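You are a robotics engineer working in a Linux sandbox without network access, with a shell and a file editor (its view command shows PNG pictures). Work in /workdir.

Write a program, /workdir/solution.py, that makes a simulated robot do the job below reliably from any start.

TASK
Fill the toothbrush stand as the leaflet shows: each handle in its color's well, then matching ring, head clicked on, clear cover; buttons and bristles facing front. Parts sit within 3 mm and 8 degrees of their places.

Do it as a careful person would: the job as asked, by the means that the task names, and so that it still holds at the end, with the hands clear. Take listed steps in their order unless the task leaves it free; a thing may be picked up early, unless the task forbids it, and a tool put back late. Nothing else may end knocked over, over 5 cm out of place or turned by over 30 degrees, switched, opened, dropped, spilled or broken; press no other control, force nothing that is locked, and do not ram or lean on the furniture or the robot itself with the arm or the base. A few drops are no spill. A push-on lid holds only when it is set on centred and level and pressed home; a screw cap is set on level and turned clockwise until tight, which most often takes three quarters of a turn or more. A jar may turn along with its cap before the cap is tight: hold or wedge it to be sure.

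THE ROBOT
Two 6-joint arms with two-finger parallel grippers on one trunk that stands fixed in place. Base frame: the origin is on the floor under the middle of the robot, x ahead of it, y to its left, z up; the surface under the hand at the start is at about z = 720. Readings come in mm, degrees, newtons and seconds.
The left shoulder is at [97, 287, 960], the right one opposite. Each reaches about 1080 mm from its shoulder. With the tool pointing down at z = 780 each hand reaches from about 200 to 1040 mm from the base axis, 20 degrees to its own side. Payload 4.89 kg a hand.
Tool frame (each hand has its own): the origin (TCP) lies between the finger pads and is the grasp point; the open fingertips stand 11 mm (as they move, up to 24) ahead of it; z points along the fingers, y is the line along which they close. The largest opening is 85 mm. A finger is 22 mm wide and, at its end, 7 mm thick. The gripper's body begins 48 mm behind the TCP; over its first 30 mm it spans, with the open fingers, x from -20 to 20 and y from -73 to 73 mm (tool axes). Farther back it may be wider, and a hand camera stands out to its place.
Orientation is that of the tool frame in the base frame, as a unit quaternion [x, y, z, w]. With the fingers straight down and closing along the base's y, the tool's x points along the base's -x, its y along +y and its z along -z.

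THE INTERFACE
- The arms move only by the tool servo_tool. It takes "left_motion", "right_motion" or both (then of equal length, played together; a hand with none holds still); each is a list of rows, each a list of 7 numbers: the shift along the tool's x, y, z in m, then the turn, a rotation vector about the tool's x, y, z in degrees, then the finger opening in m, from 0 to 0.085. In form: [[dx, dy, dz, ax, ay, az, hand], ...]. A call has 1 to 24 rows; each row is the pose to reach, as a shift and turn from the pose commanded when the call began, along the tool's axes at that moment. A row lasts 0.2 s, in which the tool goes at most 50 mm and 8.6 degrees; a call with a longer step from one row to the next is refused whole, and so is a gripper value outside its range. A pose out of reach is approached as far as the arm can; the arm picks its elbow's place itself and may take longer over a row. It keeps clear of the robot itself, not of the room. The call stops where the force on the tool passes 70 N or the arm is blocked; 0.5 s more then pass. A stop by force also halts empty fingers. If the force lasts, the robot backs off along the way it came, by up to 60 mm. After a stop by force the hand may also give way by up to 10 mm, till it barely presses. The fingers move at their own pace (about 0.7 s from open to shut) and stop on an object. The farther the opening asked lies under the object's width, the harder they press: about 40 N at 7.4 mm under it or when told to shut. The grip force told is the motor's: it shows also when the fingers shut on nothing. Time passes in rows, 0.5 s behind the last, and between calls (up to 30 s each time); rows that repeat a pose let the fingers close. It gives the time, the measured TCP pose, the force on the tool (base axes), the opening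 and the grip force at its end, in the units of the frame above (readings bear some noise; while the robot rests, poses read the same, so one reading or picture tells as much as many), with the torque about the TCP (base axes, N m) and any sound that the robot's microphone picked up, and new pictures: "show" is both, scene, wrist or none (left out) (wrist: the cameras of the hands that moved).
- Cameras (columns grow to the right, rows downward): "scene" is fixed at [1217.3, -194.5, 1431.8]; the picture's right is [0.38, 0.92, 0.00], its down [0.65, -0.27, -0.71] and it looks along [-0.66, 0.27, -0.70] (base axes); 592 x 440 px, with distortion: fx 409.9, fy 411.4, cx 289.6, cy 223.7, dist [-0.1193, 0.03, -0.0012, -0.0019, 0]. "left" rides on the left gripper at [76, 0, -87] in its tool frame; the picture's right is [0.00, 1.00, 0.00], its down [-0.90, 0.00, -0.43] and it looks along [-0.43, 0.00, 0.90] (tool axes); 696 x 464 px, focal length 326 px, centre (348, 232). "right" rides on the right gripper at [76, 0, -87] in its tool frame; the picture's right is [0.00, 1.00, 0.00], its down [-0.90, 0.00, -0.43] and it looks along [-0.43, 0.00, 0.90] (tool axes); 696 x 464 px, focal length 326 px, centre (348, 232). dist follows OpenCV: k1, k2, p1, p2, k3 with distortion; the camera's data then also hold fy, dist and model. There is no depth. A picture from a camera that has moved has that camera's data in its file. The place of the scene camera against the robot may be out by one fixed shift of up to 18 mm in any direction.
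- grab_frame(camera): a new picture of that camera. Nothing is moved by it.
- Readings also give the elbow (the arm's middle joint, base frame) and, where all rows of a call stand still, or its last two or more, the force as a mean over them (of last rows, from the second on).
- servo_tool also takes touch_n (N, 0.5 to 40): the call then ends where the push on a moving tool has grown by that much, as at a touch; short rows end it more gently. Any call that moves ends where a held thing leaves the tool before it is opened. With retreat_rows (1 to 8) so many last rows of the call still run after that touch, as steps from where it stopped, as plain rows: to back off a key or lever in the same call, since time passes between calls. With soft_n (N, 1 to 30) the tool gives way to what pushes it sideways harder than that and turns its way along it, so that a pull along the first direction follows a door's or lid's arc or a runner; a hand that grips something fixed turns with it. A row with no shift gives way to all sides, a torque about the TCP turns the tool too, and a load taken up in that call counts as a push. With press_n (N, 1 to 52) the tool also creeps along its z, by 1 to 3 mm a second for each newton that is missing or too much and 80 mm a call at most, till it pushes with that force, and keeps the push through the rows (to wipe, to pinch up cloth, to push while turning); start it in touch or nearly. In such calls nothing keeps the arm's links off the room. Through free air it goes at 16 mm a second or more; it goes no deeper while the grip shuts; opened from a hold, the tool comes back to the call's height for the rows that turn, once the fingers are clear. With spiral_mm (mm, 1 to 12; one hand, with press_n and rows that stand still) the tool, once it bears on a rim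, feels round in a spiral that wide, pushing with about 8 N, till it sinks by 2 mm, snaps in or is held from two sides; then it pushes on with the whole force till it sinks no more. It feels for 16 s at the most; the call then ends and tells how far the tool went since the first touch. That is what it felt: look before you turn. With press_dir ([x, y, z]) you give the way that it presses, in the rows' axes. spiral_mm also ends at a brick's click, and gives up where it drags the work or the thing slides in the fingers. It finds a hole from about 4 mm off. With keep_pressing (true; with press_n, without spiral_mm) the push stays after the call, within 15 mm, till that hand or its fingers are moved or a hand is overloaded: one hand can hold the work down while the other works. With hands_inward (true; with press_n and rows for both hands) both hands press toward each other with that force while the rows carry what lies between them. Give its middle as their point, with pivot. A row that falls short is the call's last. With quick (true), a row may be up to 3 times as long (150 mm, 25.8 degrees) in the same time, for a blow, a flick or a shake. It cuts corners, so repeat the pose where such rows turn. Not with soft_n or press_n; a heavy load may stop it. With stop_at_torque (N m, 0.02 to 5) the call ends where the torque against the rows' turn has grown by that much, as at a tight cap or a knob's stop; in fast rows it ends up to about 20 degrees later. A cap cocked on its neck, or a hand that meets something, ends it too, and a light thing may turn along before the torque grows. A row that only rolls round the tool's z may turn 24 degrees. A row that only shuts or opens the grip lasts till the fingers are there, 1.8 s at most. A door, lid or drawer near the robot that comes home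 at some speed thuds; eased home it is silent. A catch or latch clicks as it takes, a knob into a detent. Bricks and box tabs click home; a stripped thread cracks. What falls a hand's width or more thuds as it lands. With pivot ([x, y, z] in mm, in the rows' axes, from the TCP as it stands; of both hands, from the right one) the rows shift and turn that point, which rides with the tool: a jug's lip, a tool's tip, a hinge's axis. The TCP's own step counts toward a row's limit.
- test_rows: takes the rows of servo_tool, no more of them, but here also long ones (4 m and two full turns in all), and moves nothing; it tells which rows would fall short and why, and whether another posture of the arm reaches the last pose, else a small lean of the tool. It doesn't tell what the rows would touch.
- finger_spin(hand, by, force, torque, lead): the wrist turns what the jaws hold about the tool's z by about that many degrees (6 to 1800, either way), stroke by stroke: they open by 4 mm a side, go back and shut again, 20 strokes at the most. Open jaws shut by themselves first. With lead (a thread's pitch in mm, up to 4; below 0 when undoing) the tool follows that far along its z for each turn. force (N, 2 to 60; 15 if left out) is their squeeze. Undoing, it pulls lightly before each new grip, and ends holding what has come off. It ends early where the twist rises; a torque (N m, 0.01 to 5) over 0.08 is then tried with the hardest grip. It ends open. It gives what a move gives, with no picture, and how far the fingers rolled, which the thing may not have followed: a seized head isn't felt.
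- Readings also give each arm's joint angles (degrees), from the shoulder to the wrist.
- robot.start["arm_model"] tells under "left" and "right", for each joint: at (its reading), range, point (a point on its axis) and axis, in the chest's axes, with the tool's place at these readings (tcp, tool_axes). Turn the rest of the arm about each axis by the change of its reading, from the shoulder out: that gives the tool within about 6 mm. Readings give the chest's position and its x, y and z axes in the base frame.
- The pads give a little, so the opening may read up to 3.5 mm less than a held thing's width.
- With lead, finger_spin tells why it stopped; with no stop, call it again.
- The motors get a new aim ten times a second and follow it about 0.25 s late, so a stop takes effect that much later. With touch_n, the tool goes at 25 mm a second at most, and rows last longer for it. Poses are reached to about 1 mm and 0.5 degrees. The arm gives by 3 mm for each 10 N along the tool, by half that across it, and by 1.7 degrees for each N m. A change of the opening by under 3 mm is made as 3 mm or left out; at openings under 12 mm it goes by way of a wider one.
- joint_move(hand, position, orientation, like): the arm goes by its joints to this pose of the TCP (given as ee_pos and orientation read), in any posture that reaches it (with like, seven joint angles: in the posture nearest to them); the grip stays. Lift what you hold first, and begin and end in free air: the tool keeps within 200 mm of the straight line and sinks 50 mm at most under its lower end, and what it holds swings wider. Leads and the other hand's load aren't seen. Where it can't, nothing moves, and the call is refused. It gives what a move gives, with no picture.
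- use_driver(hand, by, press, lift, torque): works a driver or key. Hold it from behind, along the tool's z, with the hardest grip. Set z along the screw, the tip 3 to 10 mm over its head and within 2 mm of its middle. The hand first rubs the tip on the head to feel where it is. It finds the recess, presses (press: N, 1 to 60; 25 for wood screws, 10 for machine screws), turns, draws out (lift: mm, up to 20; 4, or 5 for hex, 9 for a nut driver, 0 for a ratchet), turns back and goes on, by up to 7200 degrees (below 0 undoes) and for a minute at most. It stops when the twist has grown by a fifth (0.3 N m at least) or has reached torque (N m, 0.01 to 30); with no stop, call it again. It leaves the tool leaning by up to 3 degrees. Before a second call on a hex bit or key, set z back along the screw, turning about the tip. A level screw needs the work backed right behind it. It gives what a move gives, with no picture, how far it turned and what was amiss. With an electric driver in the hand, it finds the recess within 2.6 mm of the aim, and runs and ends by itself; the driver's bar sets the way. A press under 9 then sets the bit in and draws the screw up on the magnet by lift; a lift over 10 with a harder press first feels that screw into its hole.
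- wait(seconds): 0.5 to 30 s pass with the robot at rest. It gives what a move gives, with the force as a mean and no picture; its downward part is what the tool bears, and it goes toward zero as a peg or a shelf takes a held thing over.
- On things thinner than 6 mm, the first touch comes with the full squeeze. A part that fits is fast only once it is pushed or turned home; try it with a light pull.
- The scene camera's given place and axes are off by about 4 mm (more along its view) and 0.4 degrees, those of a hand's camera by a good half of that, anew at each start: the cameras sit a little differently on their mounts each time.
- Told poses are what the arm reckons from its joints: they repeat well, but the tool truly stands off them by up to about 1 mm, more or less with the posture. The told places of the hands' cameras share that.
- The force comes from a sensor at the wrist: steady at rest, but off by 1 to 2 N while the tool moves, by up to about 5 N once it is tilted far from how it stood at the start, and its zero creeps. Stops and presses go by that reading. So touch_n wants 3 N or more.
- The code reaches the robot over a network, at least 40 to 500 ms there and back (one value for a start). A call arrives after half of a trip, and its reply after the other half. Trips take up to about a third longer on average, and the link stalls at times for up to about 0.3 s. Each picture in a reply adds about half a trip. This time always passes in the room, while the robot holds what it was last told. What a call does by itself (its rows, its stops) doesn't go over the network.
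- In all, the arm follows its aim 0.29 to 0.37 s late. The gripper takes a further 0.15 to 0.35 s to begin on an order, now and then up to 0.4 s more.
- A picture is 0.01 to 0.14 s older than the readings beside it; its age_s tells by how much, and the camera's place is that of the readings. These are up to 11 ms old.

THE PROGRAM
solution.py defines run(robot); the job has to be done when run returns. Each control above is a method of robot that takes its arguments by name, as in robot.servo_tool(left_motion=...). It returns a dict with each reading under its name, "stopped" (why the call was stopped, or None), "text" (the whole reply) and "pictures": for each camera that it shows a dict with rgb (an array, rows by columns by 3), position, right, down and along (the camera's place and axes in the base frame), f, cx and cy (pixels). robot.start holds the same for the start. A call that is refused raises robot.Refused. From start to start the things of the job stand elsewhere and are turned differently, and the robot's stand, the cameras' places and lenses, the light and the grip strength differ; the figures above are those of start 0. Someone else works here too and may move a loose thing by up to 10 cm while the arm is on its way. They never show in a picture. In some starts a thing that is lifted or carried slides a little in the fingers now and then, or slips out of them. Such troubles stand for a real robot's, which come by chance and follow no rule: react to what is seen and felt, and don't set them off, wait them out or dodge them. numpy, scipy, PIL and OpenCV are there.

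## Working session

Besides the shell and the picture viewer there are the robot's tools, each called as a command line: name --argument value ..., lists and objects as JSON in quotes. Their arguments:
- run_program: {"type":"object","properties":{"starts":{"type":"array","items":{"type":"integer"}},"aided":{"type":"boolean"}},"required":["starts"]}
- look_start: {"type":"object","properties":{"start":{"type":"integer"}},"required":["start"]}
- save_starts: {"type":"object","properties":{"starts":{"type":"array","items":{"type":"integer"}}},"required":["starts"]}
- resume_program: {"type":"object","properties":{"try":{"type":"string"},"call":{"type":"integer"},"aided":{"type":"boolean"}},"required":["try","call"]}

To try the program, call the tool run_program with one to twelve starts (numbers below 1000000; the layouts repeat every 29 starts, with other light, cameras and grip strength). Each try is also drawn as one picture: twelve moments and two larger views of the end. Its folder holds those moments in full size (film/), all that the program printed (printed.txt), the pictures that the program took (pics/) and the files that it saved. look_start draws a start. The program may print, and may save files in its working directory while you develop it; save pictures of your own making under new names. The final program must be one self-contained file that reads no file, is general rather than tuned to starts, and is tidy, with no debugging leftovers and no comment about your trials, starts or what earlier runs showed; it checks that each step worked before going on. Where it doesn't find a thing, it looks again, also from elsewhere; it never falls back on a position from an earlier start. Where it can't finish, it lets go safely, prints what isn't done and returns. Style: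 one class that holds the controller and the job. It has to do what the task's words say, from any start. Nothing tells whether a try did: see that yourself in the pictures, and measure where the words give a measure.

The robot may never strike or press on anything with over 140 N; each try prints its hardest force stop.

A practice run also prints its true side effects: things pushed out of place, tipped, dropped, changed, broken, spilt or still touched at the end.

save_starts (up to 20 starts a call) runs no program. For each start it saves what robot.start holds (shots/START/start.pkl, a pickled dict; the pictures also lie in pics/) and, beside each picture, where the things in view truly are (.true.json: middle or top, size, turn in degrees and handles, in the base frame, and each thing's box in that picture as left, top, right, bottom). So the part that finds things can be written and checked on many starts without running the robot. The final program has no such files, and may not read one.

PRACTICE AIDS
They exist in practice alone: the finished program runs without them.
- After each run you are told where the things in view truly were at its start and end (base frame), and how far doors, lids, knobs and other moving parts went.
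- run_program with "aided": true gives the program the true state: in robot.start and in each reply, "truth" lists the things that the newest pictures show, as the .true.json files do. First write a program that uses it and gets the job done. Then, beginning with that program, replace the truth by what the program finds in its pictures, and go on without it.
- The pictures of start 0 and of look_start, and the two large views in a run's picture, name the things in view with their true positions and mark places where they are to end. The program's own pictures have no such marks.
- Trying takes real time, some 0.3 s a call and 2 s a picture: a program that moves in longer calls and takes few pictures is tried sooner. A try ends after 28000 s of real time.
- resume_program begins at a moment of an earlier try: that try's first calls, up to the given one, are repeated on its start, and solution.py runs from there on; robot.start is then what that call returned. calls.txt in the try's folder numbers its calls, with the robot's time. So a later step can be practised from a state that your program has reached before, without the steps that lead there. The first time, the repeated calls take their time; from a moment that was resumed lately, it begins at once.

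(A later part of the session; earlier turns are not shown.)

```bash
cd /workdir && cat src/20_views.py src/30_parts.py
```

```text
# ---------------------------------------------------------------- pictures

def view_of(picture, tones=PLAIN_TONES):
    """A picture with its camera and its tints."""
    rgb = np.asarray(picture["rgb"], np.float32)
    axes = np.column_stack([picture[name] for name in ("right", "down", "along")])
    view = Record(rgb=rgb, told_position=np.array(picture["position"], float),
                  told_axes=Rotation.from_matrix(axes).as_matrix(),
                  focal=np.array([picture["f"], picture.get("fy", picture["f"])], float),
                  centre=np.array([picture["cx"], picture["cy"]]) - 0.5,
                  dist=picture.get("dist"), free=np.ones(rgb.shape[:2], np.float32))
    remount(view, np.zeros(6))
    balance(view, tones)
    return view


def remount(view, error):
    """Corrects the camera's place by a shift and a turn in its own axes."""
    view.position = view.told_position + view.told_axes @ error[:3]
    view.axes = view.told_axes @ turn(error[3:])


def balance(view, tones):
    """Works out tints and brightness so that the mat's grey and burnt-out white are neutral."""
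    grey, white = np.float32(tones)
    smooth = cv2.GaussianBlur(np.minimum(view.rgb / grey, min(white / grey)), (0, 0), 0.8)
    red, green, blue = np.moveaxis(np.log(smooth + 0.04), -1, 0)
    view.tint = np.stack([red - green, (red + green) / 2 - blue], -1)
    view.light = smooth.mean(-1)
    view.masks = {}


def project(view, points):
    """The pixels of points; those behind the camera or far aside land outside the picture."""
    local = (points - view.position) @ view.axes
    flat = np.clip(local[..., :2] / np.maximum(local[..., 2:], 1e-6), -30, 30)
    if view.dist is not None:
        k1, k2, p1, p2, _ = view.dist
        x, y, r = flat[..., :1], flat[..., 1:], np.minimum(dot(flat, flat), 1.5)[..., None]
        flat = flat * (1 + k1 * r + k2 * r * r + 2 * p1 * y + 2 * p2 * x) + r * np.array([p2, p1])
    return view.centre + view.focal * flat


def hide_hand(view, opening):
    """Marks the pixels that the hand's own fingers cover."""
    balls = hand_balls(opening)
    rest = [(25, y, -68, 9, 0) for y in (-12, 0, 12)]
    rest += [(6, side * (opening / 2 + 12), z, 6, 0) for side in (-1, 1) for z in (-2, -12, -22)]
    balls = np.vstack([balls[balls[:, 2] > -90], rest])
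    centres = view.tool[0] + balls[:, :3] @ view.tool[1].T
    sizes = view.focal[0] * (balls[:, 3] + 2) / ((centres - view.position) @ view.axes[:, 2])
    for pixel, size in zip(project(view, centres), sizes):
        if 0 < size < 150:
            cv2.circle(view.free, (int(pixel[0]), int(pixel[1])), int(size), 0, -1)


def sample(image, pixels):
    """The image's values at these pixels; zero outside it."""
    flat = pixels.reshape(-1, 2).astype(np.float32)
    padded = np.resize(flat, (len(flat) // 1024 + 1, 1024, 2))
    values = cv2.remap(image, padded, None, cv2.INTER_LINEAR)
    return values.reshape(-1, *image.shape[2:])[:len(flat)].reshape(
        pixels.shape[:-1] + image.shape[2:])


def ramp(values, low, high):
    return np.clip((values - low) / (high - low), 0, 1)


def mask_of(view, look):
    """From 0 to 1, how much each pixel has the look of a colour or a material."""
    if look not in view.masks:
        red, yellow = view.tint[..., 0], view.tint[..., 1]
        strength = np.hypot(red, yellow)
        view.masks[look] = np.float32({
            "pink": lambda: ramp(red - 1.2 * np.maximum(yellow, 0), 0.08, 0.22),
            "blue": lambda: ramp(np.minimum(-yellow, red - 2 * yellow), 0.28, 0.42),
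            "yellow": lambda: ramp(yellow - 1.5 * abs(red), 0.22, 0.42),
            "green": lambda: ramp(-red - abs(yellow), 0.08, 0.22),
            "teal": lambda: ramp(np.minimum(-red, -4 * yellow), 0.2, 0.45),
            "paint": lambda: ramp(strength, 0.04, 0.12),
            "paper": lambda: ramp(strength, 0.2, 0.12) * ramp(view.light, 0.75, 1.0),
            "head": lambda: ramp(red + yellow, 0.2, 0.1) * ramp(strength, 0.3, 0.2)
            * ramp(view.light, 1.1, 1.45),
            "brush": lambda: np.maximum(mask_of(view, "head"), mask_of(view, "teal")),
            "cover": lambda: ramp(-red - yellow, 0.07, 0.17) * ramp(strength, 0.55, 0.4)
            * ramp(abs(red - yellow), 0.25, 0.15) * ramp(view.light, 0.55, 0.8)}[look]())
    return view.masks[look]


def grid_of(frame, xs, ys, height):
    """Points of a level grid in a frame, with x along the first index."""
    local = np.stack(np.broadcast_arrays(xs[:, None], ys[None], height), -1)
    return frame.origin + local @ frame.axes.T


def peaks_of(score, count, apart):
    """The indices of the highest local maxima."""
    tops = np.argwhere((score == ndimage.maximum_filter(score, apart)) & (score > 0))
    return tops[np.argsort(-score[tuple(tops.T)])[:count]]


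def edges_near(view, look, origin, axes, local, tangents, reach):
    """Where the view has the edges of a look, given as points and tangents in a frame.

    The look lies to the left of each tangent. An edge is a colour step at which the look ends.
    """
    pixels, ahead = (project(view, origin + p @ axes.T) for p in (local, local + 0.1 * tangents))
    normals = unit(ahead - pixels)[:, ::-1] * (-1, 1)
    steps = np.arange(-reach - 2.0, reach + 2.1, 0.5)
    lines = pixels[:, None] + steps[:, None] * normals[:, None]
    colour, inside = sample(view.rgb, lines), sample(mask_of(view, look), lines)
    slope = np.linalg.norm(colour[:, 2:] - colour[:, :-2], axis=-1)
    drop = np.maximum(inside[:, :-8] - inside[:, 8:], 0)
    best = np.argmax(slope[:, 3:-3] * drop * np.exp(-(steps[4:-4] / reach) ** 2), axis=1)
    rows = np.arange(len(pixels))[:, None]
    around = best[:, None] + np.arange(7)
    weight = slope[rows, around] ** 2 + 1e-6
    offset = dot(weight, steps[1:-1][around]) / weight.sum(1)
    free = sample(view.free, lines[rows, best[:, None] + (0, 4, 8)]).min(1) > 0.99
    good = free & (drop[rows[:, 0], best] * ramp(slope[rows, around].max(1), 2, 12) > 0.25)
    return Record(view=view, local=local[good], pixels=(pixels + offset[:, None] * normals)[good],
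                  normals=normals[good], expected=free.sum())


def fit_edges(pose_at, edges_at, slack, reaches):
    """Values that bring a model onto its edges, with the number and the share of edges met.

    pose_at gives the model's origin and axes for a row of values, edges_at its edges in each
    view. The slack tells how far from zero each value is likely to lie.
    """
    def misses(shares):
        origin, axes = pose_at(shares[1:] * slack)
        return 0.4 * shares[0] + np.concatenate([
            dot(project(e.view, origin + e.local @ axes.T) - e.pixels, e.normals) for e in edges])

    shares, steps = np.zeros(len(slack) + 1), np.eye(len(slack) + 1)
    for reach in reaches:
        edges = edges_at(*pose_at(shares[1:] * slack), reach)
        for scale in (0.6, 0.3, 0.2):
            miss = misses(shares)
            slopes = np.array([misses(shares + 0.001 * step) - miss for step in steps]) / 0.001
            weighted = slopes / (1 + (miss / (scale * reach + 0.2)) ** 2)
            shares -= np.linalg.solve(weighted @ slopes.T + steps, weighted @ miss + shares)
    met = np.sum(abs(misses(shares)) < 1.2)
    return shares[1:] * slack, met, met / (sum(e.expected for e in edges) + 1)


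# ---------------------------------------------------------------- the stand

def stand_at(values):
    return Record(origin=np.array(values[:3], float), axes=turn(values[3] * UP))


def spot_stand(views, least):
    """The stand's place from the plainest row of its four colour bands, or None."""
    floor = stand_at([0, 0, ROUGH_TABLE - TABLE, 0])
    points = grid_of(floor, np.arange(200, 1200, 3.0), np.arange(-900, 900, 3.0), 0.0)
    radius = 3 * np.hypot(*np.mgrid[-11:12, -11:12])
    band, rest = (radius > 15.5) & (radius < 23), (radius < 11) | (abs(radius - 29) < 3)
    kernel = np.float32(band / band.sum() - rest / rest.sum())
    best, found = least, None
    for view in views:
        tint = cv2.GaussianBlur(sample(view.tint, project(view, points)), (0, 0), 0.7)
        scores = {colour: cv2.filter2D(np.float32(tint @ level(HUES[colour])[:2]), -1, kernel)
                  for colour in COLOURS}
        for first, last in product(peaks_of(scores["pink"], 12, 9), peaks_of(scores["green"], 12, 9)):
            if abs(3 * np.linalg.norm(last - first) - 186) < 14:
                wells = np.rint(np.linspace(first, last, 4)).astype(int)
                each = [scores[colour][i - 1:i + 2, j - 1:j + 2].max(initial=0)
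                        for colour, (i, j) in zip(COLOURS, wells)]
                score = min(np.prod(each) ** 0.25, 3 * min(each))
                if score > best:
                    a, b = points[tuple(first)], points[tuple(last)]
                    best, found = score, stand_at([*(a + b) / 2, heading_of(b - a)])
    return found


def fit_stand(views, stand, slack, mounting=None):
    """The stand moved onto its colour bands' edges, and the camera's mounting error; or None.

    The mounting error is fitted only if its slack is given.
    """
    outward = np.tile(level(np.arange(0, 360, 12.0)), (4, 1))
    local = BAND_RADIUS * outward + np.repeat(list(WELL_X.values()), 30)[:, None] * (1, 0, 0)

    def pose_at(values):
        for view in views if mounting else ():
            remount(view, values[4:])
        return stand.origin + values[:3], stand.axes @ turn(values[3] * UP)

    def edges_at(origin, axes, reach):
        return [edges_near(view, "paint", origin, axes, local, np.cross(UP, outward), reach)
                for view in views]

    values, met, share = fit_edges(pose_at, edges_at, np.array(slack + (mounting or ())), (8, 4, 2))
    origin, axes = pose_at(values)
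    if met < 30 * len(views) or share < 0.35:
        return None
    return Record(origin=origin, axes=axes, error=values[4:])


def tones_of(views, stand):
    """The colours that the board's grey mat and the stand's white top have in these views."""
    mat = grid_of(stand, np.arange(-300, 301, 20.0), np.arange(-180, -50, 15.0), MAT)
    top = grid_of(stand, np.arange(-62, 63, 62.0), np.arange(-24, 25, 6.0), 0.0)
    tones = []
    for points in (mat, top):
        seen = [(view, project(view, points)) for view in views]
        colours = [sample(view.rgb, pixels)[sample(view.free, pixels) > 0.99] for view, pixels in seen]
        tones.append(np.median(np.vstack(colours), axis=0) + 1)
    return np.array(tones)


# ---------------------------------------------------------------- finding things

def climb(score, guesses, spread, rounds=9):
    """The row of values with the highest score, by a shrinking search round the best guesses."""
    noise = np.random.default_rng(0)
    for count in range(rounds + 1):
        scores = score(guesses)
        best = guesses[np.argsort(-scores)[:max(2, 24 - 5 * count)]]
        guesses = np.vstack([best, np.repeat(best, 480 // len(best), axis=0)])
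        guesses[len(best):] += noise.normal(size=guesses[len(best):].shape) * spread * 0.72 ** count
    return best[0], scores.max()


def seen_share(views, masks, points):
    """For each mask (one image a view), how much of it the views have at these points."""
    total, count = 0.0, 1.0
    for view, mask in zip(views, masks):
        pixels = project(view, points)
        free = sample(view.free, pixels)
        total, count = total + sample(mask, pixels) * free, count + free
    return total / count


def find_leaflet(views, stand):
    """The leaflet that leans behind the board, as a solid."""
    lean = np.radians(LEAFLET_LEAN)
    rim = [(x, 0.0, 0.0, -1.0) for x in np.linspace(-200, 200, 13)]
    rim += [(side * LEAFLET_WIDTH / 2, up, side, 0.0) for side in (-1, 1) for up in range(10, 200, 30)]
    rim, paper = np.array(rim), [mask_of(view, "paper") for view in views]

    def frames(values):
        across, back = level(values[:, 2]), level(values[:, 2] + 90)
        slope = np.sin(lean) * back + np.cos(lean) * UP
        feet = np.column_stack([values[:, :2], np.full(len(values), TABLE)])
        return stand.origin + feet @ stand.axes.T, stand.axes @ np.stack([across, slope], -1)

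    def score(values):
        feet, axes = frames(values)
        inside, outside = (
            seen_share(views, paper, feet[:, None] + np.vstack(
                [rim[:, :2] + side * gap * rim[:, 2:] for gap in (4, 12, 30)]) @ axes.transpose(0, 2, 1))
            for side in (-1, 1))
        return (inside - outside).mean(1)

    guesses = np.array(list(product(range(-300, 301, 40), range(100, 321, 20), range(-32, 33, 8))), float)
    best, plain = climb(score, guesses, np.array([20.0, 10.0, 4.0]))
    (foot,), (axes,) = frames(best[None])
    axes = np.column_stack([axes, np.cross(*axes.T)])
    half = np.array([LEAFLET_WIDTH / 2 + 2, LEAFLET_LENGTH / 2, 95])
    return box(foot + axes @ (0, half[1], 1.5 - half[2]), axes, half) if plain > 0.15 else None


def likeness(views, kind, look, middles, axes):
    """How well bodies of this kind, with these middles and axes, match the views."""
    length, radius = BODIES[kind]
    along, around = np.array([(s, t) for s in (-0.9, -0.45, 0, 0.45, 0.9) for t in (90, -90)]
                             + [(s, t + 90 - 90 * s) for s in (-1, 1) for t in (-50, 0, 50)]).T
    spine = middles[:, None] + (along * length / 2)[:, None] * axes[:, None]
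    total, count = 0.0, 0.0
    for view in views:
        sight = unit(middles - view.position)
        side = unit(np.cross(axes, sight) + 1e-7)
        lengthwise = np.cos(np.radians(around))[:, None] * np.cross(sight, side)[:, None]
        sideways = np.sin(np.radians(around))[:, None] * side[:, None]
        rim = spine + radius * (abs(dot(axes, sight))[:, None, None] * lengthwise + sideways)
        margins = max(1, radius / 8) * np.array([-1.6, -3.4, 2.2, 5.0])[:, None, None, None]
        pixels = project(view, rim + margins * (lengthwise + sideways))
        mask, free = sample(mask_of(view, look), pixels), sample(view.free, pixels).min(0)
        total += dot(mask[:2].mean(0) * (1 - 0.75 * mask[2:].mean(0)), free) / len(along)
        count += free.mean(1)
    return total / (count + 0.8)


def support_under(stand, points):
    """The height of the table, the mat, the stand's top or a well's floor under these points."""
    x, y, _ = np.moveaxis((points - stand.origin) @ stand.axes, -1, 0)
    in_well = np.hypot(abs(abs(x) - 62) - 31, y) < 8
    on_stand = (abs(x) < 134) & (abs(y) < 34)
    on_board = (abs(x - BOARD_MIDDLE[0]) < BOARD_HALF[0]) & (abs(y - BOARD_MIDDLE[1]) < BOARD_HALF[1])
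    return stand.origin[2] + np.select([in_well, on_stand, on_board], [WELL_FLOOR, 0, MAT], TABLE)


def height_over(stand, kind, middles, axes):
    """How far bodies with these middles and axes float over what lies under their lowest point."""
    length, radius = BODIES[kind]
    rise = axes[..., 2:]
    lowest = middles - np.sign(rise) * axes * length / 2 - radius * unit(UP - rise * axes)
    return lowest[..., 2] - support_under(stand, np.where(abs(rise) > 0.95, middles, lowest))


def bodies_near(views, stand, kind, colour, spots, solids):
    """The upright and the fallen body near these spots that best match the views, if they do; the
    likelier one first."""
    length, radius = BODIES[kind]

    def rested(values):
        middles, axes = values[:, :3] * (1, 1, 0), unit(values[:, 3:])
        middles[:, 2] = values[:, 2] - height_over(stand, kind, middles, axes)
        return middles, axes

    def score(values):
        middles, axes = rested(values)
        room = least_gap(middles[:, None], np.array([min(length / 2, radius) - 3]), solids, 1)
        return (room > 0) * likeness(views, kind, colour or kind, middles, axes) - abs(values[:, 2]) / 100

    found = []
    fallen = np.vstack([level(np.arange(0, 180, 15.0)), unit(level(np.arange(0, 360, 30.0)) + 0.6 * UP)])
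    for leans, sway in (([UP], 0.0), (fallen, 0.09)):
        guesses = np.array([[x, y, 0, *lean] for x, y, _ in spots for lean in leans])
        best, match = climb(score, guesses, np.r_[[4 + length * sway] * 2, 20 * sway, [1.5 * sway] * 3])
        (middle,), (axis,) = rested(best[None])
        axis = axis * np.copysign(1, axis[2])
        part = Record(kind=kind, colour=colour, foot=middle - axis * length / 2, axes=frame_of(axis))
        if match > LEAST_MATCH and (tilt_of(part) > 15 or not sway):
            found.append((match - 0.02 * bool(sway), faced(views, [part]) if kind == "handle" else part))
    return [part for _, part in sorted(found, key=lambda each: -each[0])]


def find_parts(views, stand, wanted, known, solids):
    """Searches the space over the table for parts of these kinds and colours. What the solids, the
    known parts and each part found take up or hide is left out of the further search."""
    xs, ys = np.arange(-480, 481, VOXEL), np.arange(-380, 341, VOXEL)
    places = np.stack([grid_of(stand, xs, ys, TABLE + up) for up in np.arange(4, 110, VOXEL)], 2)
    votes, found, taken = {}, [], []
    for look in {colour or kind for kind, colour in wanted}:
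        wider = np.ones((17, 17) if look == "head" else (41, 41), np.uint8)
        narrow = [cv2.morphologyEx(mask_of(view, look), cv2.MORPH_TOPHAT, wider) for view in views]
        votes[look] = seen_share(views, narrow, places)

    def leave_out(parts, solids=()):
        for view, part in product(views, parts):
            shade(view, part, view.free, 0)
        for solid in [*solids, *solids_of(*parts)]:
            gap = 7.0 if solid.round else 1.0
            near = (abs(places - solid.middle) < abs(solid.axes) @ solid.half + gap).all(-1)
            near[near] = distance_to(solid, places[near]) < gap
            for vote in votes.values():
                vote[near] = 0
            taken.append(solid)

    leave_out(known, solids)
    for kind, colour in wanted:
        (length, radius), vote = BODIES[kind], votes[colour or kind]
        crowd = ndimage.gaussian_filter(vote ** 3, (radius + length / 8) / 2.5 / VOXEL)
        spots = places[tuple(peaks_of(crowd * (vote > 0.15), 40, 4).T)]
        bodies = bodies_near(views, stand, kind, colour, spots, taken) if len(spots) else []
        if bodies:
            part, share = best_fit(views, bodies, False, [], board_solids(stand))
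            part = part if share > FAIR else bodies[0]
            part.share = share  # DEV
            found.append(part)
            leave_out([part])
    return found
```

```bash
cd /workdir && cat src/35_fit.py; cat dev/tail_log.py; cat mk.sh ml.sh lg.sh build.sh
```

```text
# ---------------------------------------------------------------- measuring a part

def end_for_end(part):
    return carried(Record(kind=part.kind, colour=part.colour, foot=BODIES[part.kind][0] * UP,
                          axes=turn((180, 0, 0))), part.foot, part.axes)


def turned(part, angle):
    return Record(**{**vars(part), "axes": part.axes @ turn(angle * UP)})


def raised(part, height):
    return carried(part, height * UP, np.eye(3))


def panel_seen(views, handle):
    """How well the handle's white panel and collar lie where this pose has them."""
    marks = np.array([(angle, z, weight) for z in range(47, 100, 6)
                      for angle, weight in ((-42, 1.5), (-18, -1), (0, -1), (18, -1), (42, 1.5))]
                     + [(0, z, 1) for z in range(14, 35, 4)], float)
    outward = level(marks[:, 0]) @ handle.axes.T
    points, score = handle.foot + 13.5 * outward + marks[:, 1:2] * handle.axes[:, 2], 0.0
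    for view in views:
        pixels = project(view, points)
        shown = sample(view.free, pixels) * ramp(dot(unit(view.position - points), outward), 0.15, 0.4)
        score += (marks[:, 2] * shown) @ (sample(mask_of(view, handle.colour), pixels) - 0.6)
        score += 15 * sample(mask_of(view, "head"), project(view, handle.foot + 119 * handle.axes[:, 2]))
    return score


def faced(views, handles):
    """The one of these poses, turned about its axis, that best shows the handle's panel."""
    return max((turned(handle, angle) for handle in handles for angle in range(0, 360, 6)),
               key=lambda handle: panel_seen(views, handle))


def face_rays(view, part, height, radii):
    """The view's colours along rays over the part's cross section at this height."""
    local = radii[:, None] * level(np.arange(0, 360, 10.0))[:, None] + height * UP
    pixels = project(view, part.foot + local @ part.axes.T)
    return sample(view.rgb, pixels)[sample(view.free, pixels).min(1) > 0.99]


def rim_seen(views, cover):
    """How plainly the bright rim of a cover's open end shows at this pose's foot."""
    rays = np.vstack([face_rays(view, cover, 1.5, np.arange(6, 13.6, 0.5)) for view in views]).mean(-1)
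    return np.median(rays[:, 9:].max(1) - np.median(rays[:, :7], axis=1)) if len(rays) else 0.0


def bore_reversed(views, ring):
    """Above zero if the ring's bore, which is wider at its foot, shows that it lies the other way."""
    radii, score = np.arange(3.6, 8.3, 0.2), 0.0
    for view in views:
        facing = unit(view.position - ring.foot) @ ring.axes[:, 2]
        rays = face_rays(view, ring, 8.0 * (facing > 0), radii)
        if len(rays) and abs(facing) > 0.4:
            slopes = np.linalg.norm(np.diff(rays, axis=1), axis=-1) ** 4 + 1e-6
            score += facing * (np.mean(slopes @ (radii[1:] - 0.1) / slopes.sum(1)) - MEAN_BORE)
    return score


def ring_shown(views, ring):
    """From 0 to 1, how well the most slanting view shows a ring at this height round its shaft:
    the near side of its top has its colour, and its bore has not."""
    view = max(views, key=lambda view: angle_between(view.position - ring.foot, UP))
    near = heading_of(view.position - ring.foot)
    top, bore = (sample(mask_of(view, ring.colour), project(view, ring.foot + 8 * UP + points))
                 for points in (8.5 * level(near + np.arange(-20, 21, 10)), 3.5 * level(np.arange(0, 360, 30))))
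    return max(top.mean() - np.percentile(bore, 30), 0)


def shade(view, part, image, value=1):
    """Paints the part's silhouette into the image and gives the rims of its convex pieces."""
    around = level(np.arange(5, 360, 10.0))
    pieces = [np.vstack([r * around + (x, 0, z) for z, r, x in profile])
              for profile in PROFILES[part.kind]]
    for back, front, half, low, high in BRUSH if part.kind == "head" else ():
        oval = half * around[:, [2, 0, 1]] + np.where(around[:, 1:2] > 0, high - half, low + half) * UP
        pieces.append(np.vstack([oval + (back, 0, 0), oval + (front, 0, 0)]))
    rims = []
    for piece in pieces:
        pixels = project(view, part.foot + piece @ part.axes.T)
        order = cv2.convexHull(np.float32(pixels), clockwise=True, returnPoints=False)[:, 0]
        cv2.fillConvexPoly(image, np.int32(8 * pixels[order]), value, shift=3)
        rims.append((piece[np.r_[order, order[0]]], pixels[np.r_[order, order[0]]]))
    return rims


def outline_edges(view, part, hidden, solids, reach):
    """Where the view has the part's outline, and the sides of a handle's white panel."""
    own, local, tangents = np.zeros_like(view.free), [], []
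    for corners, pixels in shade(view, part, own):
        run = np.r_[0, np.cumsum(np.linalg.norm(np.diff(pixels, axis=0), axis=1))]
        at = np.interp(np.linspace(0, run[-1], min(int(run[-1] / 2.5), 250) + 1, endpoint=False),
                       run, np.arange(len(run)))
        legs = np.minimum(at.astype(int), len(run) - 2)
        along = np.diff(corners, axis=0)[legs]
        outside = (pixels[legs] + (at - legs)[:, None] * np.diff(pixels, axis=0)[legs]
                   + 2.5 * unit(np.diff(pixels, axis=0)[legs])[:, ::-1] * (-1, 1))
        bare = sample(own, outside) < 0.5
        local.append((corners[legs] + (at - legs)[:, None] * along)[bare])
        tangents.append(unit(along)[bare])
    for side in (-1, 1) if part.kind == "handle" else ():
        outward = level(side * PANEL_EDGE)
        points = 13.5 * outward + np.arange(48, 96, 1.5)[:, None] * UP
        facing = unit(view.position - part.foot - points @ part.axes.T) @ part.axes @ outward
        local.append(points[facing > 0.25])
        tangents.append(np.tile(-side * UP, (len(local[-1]), 1)))
    local, tangents = np.vstack(local), np.vstack(tangents)
    points = part.foot + local @ part.axes.T
    shown = ((least_gap(points[:, None], np.zeros(1), solids, 0) > -3)
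             & (sample(hidden, project(view, points)) < 0.1))
    look = part.colour or {"head": "brush", "cover": "cover"}[part.kind]
    return edges_near(view, look, part.foot, part.axes, local[shown], tangents[shown], reach)


def fit_part(views, part, slack, others, solids):
    """The part moved onto its outline in the views, and the share of the outline that is met.

    The slack: how far it may be off across and along its axis, in its lean and in its turn.
    """
    middle = BODIES[part.kind][0] / 2 * UP
    hidden = [np.zeros_like(view.free) for view in views]
    for (view, image), other in product(zip(views, hidden), others):
        if other.foot @ view.axes[:, 2] > view.position @ view.axes[:, 2]:
            shade(view, other, image)

    def pose_at(values):
        axes = part.axes @ turn(values[3:])
        return part.foot + part.axes @ (values[:3] + middle) - axes @ middle, axes

    def posed(foot, axes):
        return Record(kind=part.kind, colour=part.colour, foot=foot, axes=axes)

    def edges_at(foot, axes, reach):
        return [outline_edges(view, posed(foot, axes), image, solids, reach)
                for view, image in zip(views, hidden)]

    across, along, lean, spin = slack
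    slack = np.array([across, across, along, lean, lean, spin * (part.kind in FRONTED)])
    values, met, share = fit_edges(pose_at, edges_at, slack, (9, 5, 3, 2))
    return posed(*pose_at(values)), share * (met > 12)


def measured(views, rough, seated, others, solids):
    """The exact pose of a part that lies about so, with its ends and its front told apart, and
    the share of its outline that is met."""
    def fitted(start):
        return fit_part(views, start, slack, others, solids)

    if seated and rough.kind == "ring":
        return rough, ring_shown(views, rough)
    upright = tilt_of(rough) < 10 or tilt_of(rough) > 170
    slack = (1.5, 2, 0.7, 15) if seated else (3, 0.2, 0.05, 15) if upright else (3, 3, 8, 15)
    ends = [end for end in (rough, end_for_end(rough)) if tilt_of(end) < 115]
    if rough.kind == "head":
        rough, _ = max((fitted(turned(end, angle)) for end in ends for angle in range(0, 360, 60)),
                       key=lambda fit: fit[1])
    elif rough.kind == "handle":
        rough = faced(views, ends)
    part, share = fitted(rough)
    if not seated and (part.kind == "ring" and bore_reversed(views, part) > 0.02 or part.kind == "cover"
                       and rim_seen(views, end_for_end(part)) > rim_seen(views, part) + 10 * upright):
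        return fitted(end_for_end(part))
    return part, share


def best_fit(views, guesses, seated, others, solids):
    """The best of the poses measured from these guesses, with its share; an upright one is favoured."""
    return max((measured(views, guess, seated, others, solids) for guess in guesses),
               key=lambda fit: fit[1] + 0.05 * (abs(fit[0].axes[2, 2]) > 0.9999))


# ---- development only
import pickle as _pickle, time as _time, traceback as _tb, sys as _sys
np.set_printoptions(precision=2, suppress=True, linewidth=220)
_T0 = _time.time()
_LOG = open("log.txt", "w")
_J = Record(job=None, n=0, calls=[], truth=None, depth=0, quiet=False, notes=[], surveying=0)


def _fmt(v):
    if isinstance(v, Record) and hasattr(v, "foot"):
        a = v.axes[:, 2]
        yaw = wrap(heading_of(v.axes[:, 0]) + 90)
        mid = v.foot + a * {"handle": 70.5, "ring": 4, "head": 36, "cover": 43}[v.kind]
        return f"<{v.colour or ''} {v.kind} {mid[0]:.1f},{mid[1]:.1f},{mid[2]:.1f} y{yaw:.1f} T{tilt_of(v):.1f}@{heading_of(a):.0f}>"
    if isinstance(v, Record) and hasattr(v, "true"):
        z = v.axes[:, 2]
        return f"<plan {v.hand.name} c{v.cost:.0f} pos{v.position} tilt{angle_between(z, -UP):.0f} cam{heading_of(v.axes[:, 0]):.0f} true{v.true} to {v.goal.well or _fmt(v.goal)}>"
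    if isinstance(v, Record) and hasattr(v, "origin"):
        return f"<stand {v.origin} {heading_of(v.axes[:, 0]):.2f} {getattr(v, 'error', '')}>"
    if isinstance(v, Record):
        return getattr(v, "name", None) or f"v{getattr(v, 'n', '')}"
    if isinstance(v, (tuple, list)):
        return "(" + " ".join(map(_fmt, v)) + ")" if len(v) < 20 else f"[{len(v)}]"
    return f"{v:.2f}" if isinstance(v, (float, np.floating)) else str(v)


def _say(text):
    _LOG.write(f"{_J.n:4d} {'  ' * _J.depth}{text}\n")
    _LOG.flush()


def _true(p):
    mid = p.foot + p.axes[:, 2] * {"handle": 70.5, "ring": 4, "head": 36, "cover": 43}[p.kind]
    c = [t for t in _J.truth or () if p.kind in t["name"] and (not p.colour or t["name"].startswith(p.colour))]
    if not c:
        return ""
    t = min(c, key=lambda t: np.linalg.norm(t["centre"] - mid))
    return f" TRUE {t['centre']} y{t['yaw']} T{t['tilt']} d{np.round(mid - t['centre'], 1)}"


class _Robot:
    def __init__(self, robot):
        self._r, self.start, self.Refused = robot, robot.start, robot.Refused
        _J.calls.append(("start", {}, self._slim(robot.start)))

    def _slim(self, reply):
        out = dict(reply)
        out["pictures"] = {k: {**p, "rgb": cv2.imencode(".png", np.asarray(p["rgb"]))[1]} if _J.n == 0 else {**p, "rgb": None}
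                           for k, p in reply.get("pictures", {}).items()}
        return out

    def __getattr__(self, name):
        def call(**k):
            reply = getattr(self._r, name)(**k)
            _J.n += 1
            _J.calls.append((name, k, self._slim(reply)))
            if reply.get("truth") and reply.get("pictures"):
                _J.truth = reply["truth"]
            if reply.get("stopped") or reply.get("heard"):
                h = _J.job.hand.name
                _say(f"! {reply.get('stopped')} {reply.get('heard')} at {reply.get(h + '_ee_pos')} F{reply.get(h + '_contact_force')}")
            return reply
        return call


def _wrap(owner, name, show, enter=False):
    inner = owner[name] if isinstance(owner, dict) else getattr(owner, name)

    def outer(*a, **k):
        if enter:
            _say(f"> {name} {_fmt([a[i] for i in show if i < len(a)])} t={_J.job.state['t']:.0f}")
        if name == "aim":
            _J.nominal = carried(_J.job.held, *_J.job.pose())
        quiet = _J.quiet
        _J.quiet = quiet or name in ("best_fit", "survey")
        _J.depth += 1
        _J.surveying += name == "survey"
        t = _time.process_time()
        try:
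            out = inner(*a, **k)
        finally:
            _J.depth -= 1
            _J.surveying -= name == "survey"
            _J.quiet = quiet
        if quiet and name in ("fit_part", "bodies_near") or _J.surveying and name != "survey" and name != "look" and name != "fit_stand":
            return out
        first = out[0] if isinstance(out, tuple) else out
        extra = _true(first) if isinstance(first, Record) and hasattr(first, "foot") else ""
        if name in ("rim_seen", "bore_reversed"):
            _J.notes.append(round(float(out), 2 if name == "bore_reversed" else 0))
            return out
        if name == "best_fit":
            extra, _J.notes = extra + f" {_J.notes or ''}", []
        if name == "look":
            out.n = _J.n
            return out
        if name in ("travel", "look_from", "measure") and out:
            return out
        if name in ("set_fingers", "lower", "click"):
            extra = (f" h={_J.job.height_at(a[1]):.1f}" if name != "set_fingers" else "") + f" at {_J.job.pose()[0]} F{_J.job.reading('contact_force')} grip {_J.job.reading('grip_width')} {_J.job.reading('finger_force')}"
        if name == "aim":
            extra = f" nominal {_fmt(_J.nominal)}{_true(_J.nominal)} goal {a[1].foot}"
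        if name == "survey":
            extra = "".join("\n         " + _fmt(p) + _true(p) for p in _J.job.loose)
        _say(f"{name} {'' if enter else _fmt([a[i] for i in show if i < len(a)])} -> {_fmt(out)}{extra} [{_time.process_time() - t:.1f}s]")
        return out
    if isinstance(owner, dict):
        owner[name] = outer
    else:
        setattr(owner, name, outer)


for _n, _s in dict(fit_part=(0,), best_fit=(0,), fit_stand=(), bore_reversed=(), rim_seen=()).items():
    _wrap(globals(), _n, _s)
for _n in "look travel look_from set_fingers lower click plan_for survey find_stand calibrate take put measure feel_stand aim set_aside".split():
    if hasattr(StandFiller, _n):
        _wrap(StandFiller, _n, (1,) if _n in ("set_fingers", "travel") else ())
_wrap(StandFiller, "fill", (1, 2), True)


def run(robot):
    _J.job = StandFiller(_Robot(robot))
    try:
        _J.job.run()
    except Exception:
        _say(_tb.format_exc())
        print(_tb.format_exc()[-600:])
    _say(f"real {_time.time() - _T0:.0f}")
    _say(f"end t={_J.job.state['t']}")
    _pickle.dump([(h.name, h.stand, h.tones) for h in _J.job.hands], open("hands.pkl", "wb"))
    _pickle.dump(_J.calls, open("calls.pkl", "wb"))
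#!/bin/bash
# mk.sh "3" "10 flip" ... : mock runs, two at a time
cd /workdir/dev; export OMP_NUM_THREADS=1 OPENBLAS_NUM_THREADS=1
printf '%s\n' "$@" | xargs -P2 -I{} sh -c 'timeout 500 python mock.py {} 2>&1 | tail -n 14 | cut -c1-200'
#!/bin/bash
# ml.sh LAYOUT from to : short mock log
awk -v a=${2:-0} -v b=${3:-99999} '($1+0>=a && $1+0<=b)' /tmp/mock/$1/log.txt | sed -E 's/ \[[0-9.]+s\]$//; s/ +/ /g; s/\.0([],])/\1/g' | grep -v -E 'set_fingers|bodies_near|fill ->|fit_stand|bore_rev' | cut -c1-165
#!/bin/bash
# lg.sh run from to : short log
awk -v a=${2:-0} -v b=${3:-99999} '($1+0>=a && $1+0<=b)' runs/$1*/log.txt | sed -E 's/stopped in row ([0-9]+) \([a-z]+ hand\): the force on the tool changed.*got/touch r\1/; s/ \[[0-9.]+s\]$//; s/ +/ /g; s/\.0([],])/\1/g' | grep -v -E 'set_fingers|park|measure \(\) -> <|check \(\) -> <|put \(\) -> <|take \(\) -> True|fill -> True|face_radius' | cut -c1-170
#!/bin/bash
# build.sh [tail]  -> solution.py (plus optional dev tail); dev/lib.py = plain copy for offline use
cd /workdir
cat src/[0-9]*.py > dev/lib.py
cat dev/lib.py $@ > solution.py
python -m py_compile solution.py && wc -l solution.py
```

```bash
cd /workdir && cat dev/mock.py; ls /tmp/mock
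```

```text
"""Kinematic stand-in with flat-shaded pictures: python mock.py LAYOUT [slip=N,N] [slide=N] [move=N] [seed=N] [pics]"""
import sys,os
from data import *
args=dict(a.split('=') if '=' in a else (a,1) for a in sys.argv[2:]); S=int(sys.argv[1])
rng=np.random.default_rng(int(args.get('seed',0)))
ints=lambda k:[int(x) for x in str(args.get(k,'')).split(',') if x]
RGB=dict(pink=(230,110,160),blue=(60,100,220),yellow=(225,200,60),green=(70,170,90))
LEAF={0:(-56,143,2),3:(-62,154,-15),5:(-80,150,-2),10:(8,173,5),12:(-46,170,8),14:(28,135,-1),18:(87,145,-3),19:(64,155,-3),20:(-35,122,1),21:(-32,149,-7),25:(-86,154,10),26:(-51,149,15)}
class Refused(Exception): pass
class World:
    Refused=Refused
    def __init__(w):
        w.stand=true_stand(S); w.parts=[]; w.fixed=board_solids(w.stand); w.notes=set(); w.takes=0; w.calls=0; w.shots=0
        for t in truth(S):
            k=kind_of(t)
            if k not in BODIES or any(p.kind==k and np.linalg.norm(middle_of(p)-t['centre'])<6 for p in w.parts): continue
            c=np.array(t['centre'],float); A=turn((t['yaw']-90)*UP)
            if t['tilt']>3:
                h=t['yaw']+(-90. if 'flip' in args else 90.)
                if k=='ring' and t['tilt']<170:
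                    near=min(w.fixed[3:],key=lambda s:np.linalg.norm((s.middle-c)[:2])); d=c-near.middle
                    h=heading_of(d) if np.linalg.norm(d[:2])<30 else heading_of(-w.stand.axes[:,1])
                A=frame_of(level(h)*np.sin(np.radians(t['tilt']))+UP*np.cos(np.radians(t['tilt'])))
            w.parts.append(Record(kind=k,colour=t['name'].split()[0] if k in NAMED else None,foot=c-HALF[k]*A[:,2],axes=A))
        while sum(p.kind=='cover' for p in w.parts)<4:
            w.parts.append(Record(kind='cover',colour=None,foot=w.stand.origin+w.stand.axes@(-330,-76-30*len(w.parts)%90,TABLE+13.25),axes=frame_of(-w.stand.axes[:,0])))
        lx,ly,lh=LEAF.get(S%29,(0,165,0.)); a=w.stand.axes@np.column_stack([level(lh),.5*level(lh+90.)+.866*UP]); a=np.column_stack([a,np.cross(*a.T)])
        w.leaflet=box(w.stand.origin+w.stand.axes@(lx,ly,TABLE)+a[:,1]*152,a,(210,152,1))
        s=pickle.load(open(f'/workdir/shots/{S}/start.pkl','rb')); w.t=0
        w.h={n:Record(name=n,p=np.array(s[n+'_ee_pos'],float),A=Rotation.from_quat(s[n+'_orientation']).as_matrix(),w=85.,F=0.,held=None,rel=None,inward=INWARD[n],base=np.add(s['chest position'],s['arm_model'][n]['point'][0])) for n in ('left','right')}
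        w.start=s
    def note(w,t):
        if t not in w.notes: w.notes.add(t); print(f'  [{w.calls}]',t,flush=True)
    def reply(w,**k):
        r=dict(t=w.t,stopped=None,pictures={},**{})
        for n,h in w.h.items(): r.update({n+'_ee_pos':h.p.round(1).tolist(),n+'_orientation':Rotation.from_matrix(h.A).as_quat().tolist(),n+'_grip_width':h.w,n+'_contact_force':[0,0,h.F],n+'_finger_force':0})
        r['truth']=[dict(name=f'{p.colour or ""} {p.kind}',centre=middle_of(p).round(1),yaw=round(wrap(heading_of(p.axes[:,0])+90)),tilt=round(tilt_of(p))) for p in w.parts]
        w.calls+=1
        if w.calls>int(args.get('stop',1500)): raise RuntimeError('stop')
        return {**r,**k}
    def well(w,p,r=3):
        for c,x in WELL_X.items():
            o=w.stand.origin+w.stand.axes@(x,0,WELL_FLOOR)
            if np.linalg.norm((o-p.foot)[:2])<r and tilt_of(p)<15: return o
    def floor_gap(w,p):
        o=w.well(p,3.5 if p.kind=='ring' else 2.2)
        if o is not None: return p.foot[2]-o[2]-KINDS[p.kind].seat-(12 if p.kind=='head' and not hasattr(p,'home') else 0)
        o=w.well(p,12)
        if o is not None: return p.foot[2]-o[2]-dict(handle=28,ring=123,head=141,cover=123)[p.kind]
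        return float(height_over(w.stand,p.kind,p.foot+p.axes[:,2]*BODIES[p.kind][0]/2,p.axes[:,2]))
    def place(w,h):
        if h.held: q=carried(h.rel,h.p,h.A); h.held.foot,h.held.axes=q.foot,q.axes
    def fall(w,p):
        L,R=BODIES[p.kind]
        for k in range(200):
            m=p.foot*(1,1,0)+rng.normal(size=3)*(30+k,30+k,0); ax=level(rng.uniform(0,360)) if p.kind!='ring' else UP*rng.choice([-1,1])
            m[2]=0; m[2]=-height_over(w.stand,p.kind,m,ax)+(1.3 if p.kind=='head' else 0)
            pts=m+np.linspace(-L/2,L/2+26*(p.kind=='handle'),7)[:,None]*ax
            if least_gap(pts[:,None],np.array([R+3.]),w.fixed[2:]+[w.leaflet]+solids_of(*[q for q in w.parts if q is not p]),5).min()>0 and np.ptp(support_under(w.stand,pts))==0: break
        p.foot,p.axes=m-ax*L/2,frame_of(ax)@turn((rng.uniform(0,360) if p.kind!='head' else rng.choice([0,90,-90]))*UP)
        w.note(f'{p.kind} lies at {m.round()} heading {heading_of(ax):.0f} front up {p.axes[2,0]:.1f}')
    def servo_tool(w,left_motion=None,right_motion=None,touch_n=None,press_n=None,spiral_mm=None,press_dir=None):
        h=w.h['left' if left_motion else 'right']; rows=np.array(left_motion or right_motion); assert 1<=len(rows)<=24
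        prev=np.zeros(7)
        for r in rows:
            if np.linalg.norm(r[:3]-prev[:3])>.05 or np.linalg.norm(turn_between(turn(prev[3:6]),turn(r[3:6])))>8.6: raise Refused('step')
            prev=r
        p0,A0,out=h.p.copy(),h.A.copy(),{}; w.t+=.2*len(rows)+.7; op=rows[0,6]*1000
        if h.held and op>h.w+2:
            p,h.held=h.held,None; g=w.floor_gap(p); o=w.well(p,5); h.F=0
            if g>10: w.note(f'DROP {p.kind} {g:.0f}'); w.fall(p)
            else:
                if o is not None: p.foot=np.r_[o[:2],p.foot[2]]; p.axes=frame_of(UP,p.axes[:,0]); g=w.floor_gap(p)
                p.foot=p.foot-g*UP
        if not h.held:
            h.w=op
            for p in w.parts:
                if op<KINDS[p.kind].width:
                    pts=(p.foot+np.linspace(1,BODIES[p.kind][0]-1,30)[:,None]*p.axes[:,2]-h.p)@h.A
                    ins=(abs(pts[:,0])<11)&(abs(pts[:,1])<12)&(pts[:,2]>-10)&(pts[:,2]<fingertip(KINDS[p.kind].width)+3)
                    if ins.any():
                        h.held=p; h.w=KINDS[p.kind].width; h.rel=carried(p,-h.p@h.A,h.A.T); h.rel.foot[1]-=pts[ins,1].mean(); w.takes+=1; h.gone=0
        if spiral_mm and h.held:
            o=w.well(h.held,spiral_mm); w.note(f'spiral {w.calls}')
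            if o is not None: h.p[:2]+=(o-h.held.foot)[:2]; w.place(h); h.p[2]-=w.floor_gap(h.held); w.place(h); h.F=8
            return w.reply()
        for k,(a,b) in enumerate(zip(np.vstack([np.zeros(7),rows]),rows)):
            n=int(np.linalg.norm(b[:3]-a[:3])*1000/(0.5 if touch_n else 12))+1
            for s in np.arange(1,n+1)/n:
                r=a+(b-a)*s; last=h.p; h.p,h.A=p0+A0@r[:3]*1000,A0@turn(r[3:6]); w.place(h)
                if h.held:
                    h.gone+=np.linalg.norm(h.p-last)
                    if w.takes in ints('slip') and h.gone>130: w.note(f'slip {w.takes}'); p,h.held=h.held,None; w.fall(p); h.w=op; return w.reply(stopped='left the tool')
                    if w.takes in ints('slide') and h.gone>130>h.gone-np.linalg.norm(h.p-last):
                        h.rel.foot=h.rel.foot+rng.normal(size=3)*(2,0,2); h.rel.axes=turn((0,rng.normal()*3,0))@h.rel.axes; w.note(f'slide {w.takes}')
                    g=w.floor_gap(h.held) if h.gone>10 else 1
                else:
                    tips=h.p+np.array(list(product((-11,11),(-h.w/2,h.w/2),[fingertip(h.w)])))@h.A.T
                    g=(tips[:,2]-np.where(support_under(w.stand,tips)==w.stand.origin[2]+WELL_FLOOR,w.stand.origin[2],support_under(w.stand,tips))).min()
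                if g<-.05 and h.p[2]<last[2]:
                    h.p=h.p-g*UP; w.place(h)
                    if touch_n: h.F=1.; return w.reply(stopped='touch')
                    h.F-=g*3.3
                    if h.held and h.held.kind=='head' and h.F>22 and not hasattr(h.held,'home') and w.well(h.held) is not None:
                        h.held.home=1; h.p=h.p-12*UP; w.place(h); return w.reply(heard='snap')
                    if h.F>70: w.note('FORCE STOP'); h.F=0; return w.reply(stopped='force')
                    if abs(rows[:,:3]).max()<.01: return w.reply()
                elif h.p[2]>last[2]+.01:
                    d=min(h.F/3.3,h.p[2]-last[2]); h.F-=3.3*d; h.p=h.p-d*UP; w.place(h)
                    if d>0 and abs(rows[:,:3]).max()<.03: return w.reply()
            j=arm_joints(h.base,h.inward,h.p[None],h.A[None])
            if not in_range(j)[0]: w.note(f'out of range {h.name} {j[0].round(-1)}')
            if h.held and h.gone>40:
                pts=h.held.foot+np.linspace(4,BODIES[h.held.kind][0]-4,8)[:,None]*h.held.axes[:,2]
                for q in w.parts:
                    if q is not h.held and w.well(h.held,8) is None and least_gap(pts[:,None],np.array([BODIES[h.held.kind][1]]),solids_of(q),3).min()<-1: w.note(f'HELD HITS {q.kind} {q.foot.round()}')
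            balls=hand_balls(h.w); c=(h.p+balls[:,:3]@h.A.T)[None]
            for q in w.parts+[None]:
                if q is not h.held or q is None:
                    gap=least_gap(c,balls[:,3],solids_of(q) if q else w.fixed[3:]+[w.leaflet],3)[0]
                    if gap<-0.5: w.note(f'HAND HITS {q and q.kind} {q and q.foot.round()} {gap:.0f}')
        return w.reply()
    def grab_frame(w,camera):
        h=w.h[camera]; w.shots+=1
        if w.shots in ints('move'):
            p=min((p for p in w.parts if w.well(p) is None and p is not h.held),key=lambda p:np.linalg.norm((p.foot-h.p)[:2])); keep=p.axes; w.fall(p)
            p.axes=keep; p.foot=p.foot-w.floor_gap(p)*UP
        A=h.A@Rotation.from_matrix(CAMAX).as_matrix(); pos=h.p+h.A@CAMERA_PLACE
        v=Record(position=pos,axes=A,focal=np.array([652.,652]),centre=np.array([695.5,463.5]),dist=None); img=np.full((928,1392,3),(170,125,90),np.uint8)
        def hull(pts,col,alpha=1):
            pts=np.asarray(pts); d=(pts-pos)@A[:,2]
            if d.max()<15: return
            if d.min()<15:
                f,b=pts[d>=15],pts[d<15]; s=((d[d>=15][:,None]-15)/(d[d>=15][:,None]-d[d<15][None]))[...,None]; pts=np.vstack([f,(f[:,None]+s*(b[None]-f[:,None])).reshape(-1,3)])
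            px=np.int32(cv2.convexHull(np.float32(project(v,pts)))*8)
            if alpha==1: cv2.fillConvexPoly(img,px,col,shift=3)
            else: o=img.copy(); cv2.fillConvexPoly(o,px,col,shift=3); img[:]=cv2.addWeighted(o,alpha,img,1-alpha,0)
        C=level(np.arange(0,360,10.)); disc=lambda o,a,z,r,x=0:o+(r*C+(x,0,z))@a.T
        tube=lambda o,a,z0,z1,r:np.vstack([disc(o,a,z0,r),disc(o,a,z1,r)])
        corners=lambda b:b.middle+(np.array(list(product((-1,1),repeat=3)))*b.half)@b.axes.T
        hull(corners(w.fixed[1])[1::2],(90,90,90)); hull(corners(w.leaflet),(215,210,205)); o,a=w.stand.origin,w.stand.axes
        jobs=[]
        def stand():
            hull(corners(box(o-17*UP,a,(134,34,17))),(215,215,215)); hull(corners(w.fixed[2])[1::2],(250,250,250))
            for c,x in WELL_X.items(): hull(disc(o,a,0,22.1,x),RGB[c]); hull(disc(o,a,0,15,x),(120,120,120))
        def draw(p):
            f,x=p.foot,p.axes; top=(pos-f)@x[:,2]>0
            if p.kind=='handle':
                z0=max(0,o[2]-f[2]) if w.well(p,5) is not None else 0
                ends=lambda:(hull(tube(f,x,115,123,5.5),(240,240,240)),hull(tube(f,x,123,141,2),(130,130,130)))
                if not top: ends()
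                hull(tube(f,x,z0,115,13.4),RGB[p.colour])
                out=level(np.linspace(-31,31,21))@x.T; out=out[np.einsum('ij,ij->i',unit(pos-f-70*x[:,2]-13.5*out),out)>0]
                if len(out)>1: hull(np.vstack([f+13.5*out+z*x[:,2] for z in (43,102)]),(225,220,215))
                if top: ends()
            if p.kind=='ring':
                hull(np.vstack([disc(f,x,z,r-.1) for z,r,_ in PROFILES['ring'][0]]),RGB[p.colour]); hull(disc(f,x,8*top,5.7 if top else 6.2),(240,240,240) if w.well(p) is not None else tuple(int(c*.4) for c in RGB[p.colour]))
            if p.kind=='head':
                for pr in PROFILES['head']: hull(np.vstack([disc(f,x,z,r,s) for z,r,s in pr]),(235,235,235))
                for (b,fr,hf,lo,hi),col in sorted(zip(BRUSH,((235,235,235),(30,140,170))),key=lambda e:e[0][0]*((pos-f)@x[:,0])):
                    ov=hf*C[:,[2,0,1]]+np.where(C[:,1:2]>0,hi-hf,lo+hf)*UP; hull(f+np.vstack([ov+(b,0,0),ov+(fr,0,0)])@x.T,col)
            if p.kind=='cover':
                hull(np.vstack([disc(f,x,z,r) for z,r,_ in PROFILES['cover'][0]]),(165,195,215),.85)
                if ((disc(f,x,1.5,12)-pos)@A[:,2]).min()>15: cv2.polylines(img,[np.int32(project(v,disc(f,x,1.5,12))*8)],True,(225,240,255),3,shift=3)
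        for s in w.fixed[3:]: hull(tube(s.middle,s.axes,-s.half[2]+10*(s.half[0]>15),s.half[2],s.half[0]),(200,150,90))
        stand()
        for p in sorted(w.parts,key=lambda p:-np.linalg.norm((p.foot+p.axes[:,2]*BODIES[p.kind][0]/2-pos)[:2]).round(-1)+.001*p.foot[2]+.2*(p.kind=='cover')): draw(p)
        for b in hand_balls(h.w):
            if b[2]>-90: c=h.p+h.A@b[:3]; cv2.circle(img,tuple(np.int32(project(v,c)).tolist()),int(min(300,abs(652*b[3]/((c-pos)@A[:,2])))),(35,35,35),-1)
        rgb=np.uint8(np.clip(cv2.GaussianBlur(cv2.resize(img,(696,464),interpolation=cv2.INTER_AREA),(0,0),.5)+rng.normal(size=(464,696,3))*1.5,0,255))
        if 'pics' in args: cv2.imwrite(f'pic_{w.calls+1}.png',rgb[...,::-1])
        return w.reply(pictures={camera:dict(rgb=rgb,position=pos,right=A[:,0],down=A[:,1],along=A[:,2],f=326.,cx=348.,cy=232.)})
d=f'/tmp/mock/{S}'; os.makedirs(d,exist_ok=True); os.chdir(d); w=World(); t0=time.time()
ns={}; exec(compile(open('/workdir/dev/lib.py').read()+open('/workdir/dev/tail_log.py').read(),'solution.py','exec'),ns)
print('== layout',S,args,flush=True); ns['run'](w)
job=ns['_J'].job; job.robot=None; pickle.dump(vars(job),open('job.pkl','wb'))
bad=[f'{p.kind} {p.foot.round()} T{tilt_of(p):.0f}' for p in w.parts if w.well(p) is None or abs(w.floor_gap(p))>1 or p.kind=='head' and not hasattr(p,'home') or p.kind in FRONTED and angle_between(p.axes[:,0],-w.stand.axes[:,1])>6]
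print('==',S,'OK' if not bad else bad,f'calls {w.calls} shots {w.shots} takes {w.takes} t {w.t:.0f} real {time.time()-t0:.0f}')
0
10
12
14
18
19
20
21
25
26
3
5
```

```bash
cd /workdir && ./ml.sh 19 380 900 | tail -n 40 | head -n 24; ./ml.sh 25 380 900 | tail -n 16
```

```text
 561 travel ([334.73 209.87 805.38]) -> False
 561 take () -> False
 565 best_fit ((v563 v565)) -> (< cover 348,177.1,733.0 y21.1 T89.9@112> 1.00) TRUE [348. 177. 733.] y22 T90 d[-0. 0.1 0. ] [0, 54, 0, 54, 1, 1]
 565 plan_for () -> <plan right c66 pos[12.36 0. 78.36] tilt45 cam0 trueTrue to green>
 566 travel ([334.73 209.87 805.42]) -> False
 566 take () -> False
 570 best_fit ((v568 v570)) -> (< cover 348,177.1,733.0 y20.3 T90.0@112> 1.00) TRUE [348. 177. 733.] y22 T90 d[-0. 0.1 0. ] [0, 54, 0, 54, 1, 0]
 570 plan_for () -> <plan right c66 pos[12.36 0. 78.36] tilt45 cam0 trueTrue to green>
 571 travel ([334.72 209.9 805.4 ]) -> False
 571 take () -> False
 575 best_fit ((v573 v575)) -> (< cover 348,177.1,733.0 y20.9 T89.9@112> 1.00) TRUE [348. 177. 733.] y22 T90 d[-0. 0.1 -0. ] [0, 54, 0, 54, 1, 1]
 575 plan_for () -> <plan right c66 pos[12.36 0. 78.36] tilt45 cam0 trueTrue to green>
 576 travel ([334.74 209.89 805.4 ]) -> False
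 576 take () -> False
 580 best_fit ((v578 v580)) -> (< cover 348,177.1,733.0 y20.9 T89.9@112> 1.00) TRUE [348. 177. 733.] y22 T90 d[-0. 0.1 0. ] [0, 54, 0, 54, 1, 0]
 580 plan_for () -> <plan right c66 pos[12.36 0. 78.36] tilt45 cam0 trueTrue to green>
 581 travel ([334.74 209.89 805.41]) -> False
 581 take () -> False
 585 best_fit ((v583 v585)) -> (< cover 348,177.1,733.0 y20.7 T89.9@112> 1.00) TRUE [348. 177. 733.] y22 T90 d[-0. 0.1 -0. ] [0, 54, 0, 54, 1, 1]
 585 plan_for () -> <plan right c66 pos[12.36 0. 78.36] tilt45 cam0 trueTrue to green>
 586 travel ([334.73 209.89 805.38]) -> False
 586 take () -> False
 590 best_fit ((v588 v590)) -> (< cover 348,177.1,733.0 y20.8 T89.9@112> 1.00) TRUE [348. 177. 733.] y22 T90 d[-0. 0.1 -0. ] [0, 54, 0, 54, 1, 0]
 590 plan_for () -> <plan right c66 pos[12.36 0. 78.36] tilt45 cam0 trueTrue to green>
 549 travel ([227.08 347.91 810.5 ]) -> False
 549 take () -> False
 553 best_fit ((v551 v553)) -> (< cover 250.1,347.9,733.0 y91.3 T89.9@180> 1.00) TRUE [250. 348. 733.] y90 T90 d[ 0.1 -0.1 -0. ] [1, 36, 1, 36, 1, 0]
 553 plan_for () -> <plan right c15 pos[17.49 -0. 66. ] tilt90 cam180 trueTrue to < cover 581.3,330.3,745.6 y180.0 T90.0@180>>
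 554 travel ([227.08 347.89 810.49]) -> False
 554 take () -> False
 558 best_fit ((v556 v558)) -> (< cover 250.1,347.9,733.0 y92.2 T90.0@180> 1.00) TRUE [250. 348. 733.] y90 T90 d[ 0.1 -0.1 -0. ] [0, 35, 0, 35, 1, 0]
 558 plan_for () -> <plan right c15 pos[17.49 -0. 66. ] tilt90 cam180 trueTrue to < cover 581.3,330.3,745.6 y179.9 T90.0@180>>
 559 travel ([227.08 347.95 810.46]) -> False
 559 take () -> False
 563 best_fit ((v561 v563)) -> (< cover 250.1,347.9,733.0 y92.5 T90.0@180> 1.00) TRUE [250. 348. 733.] y90 T90 d[ 0.1 -0.1 -0. ] [0, 34, 0, 34, 1, 1]
 563 plan_for () -> <plan right c15 pos[17.49 -0. 66. ] tilt90 cam180 trueTrue to < cover 581.3,330.3,745.6 y179.9 T90.0@180>>
 564 travel ([227.08 347.96 810.46]) -> False
 564 take () -> False
 566 real 139
 566 end t=923.7000000000036
```

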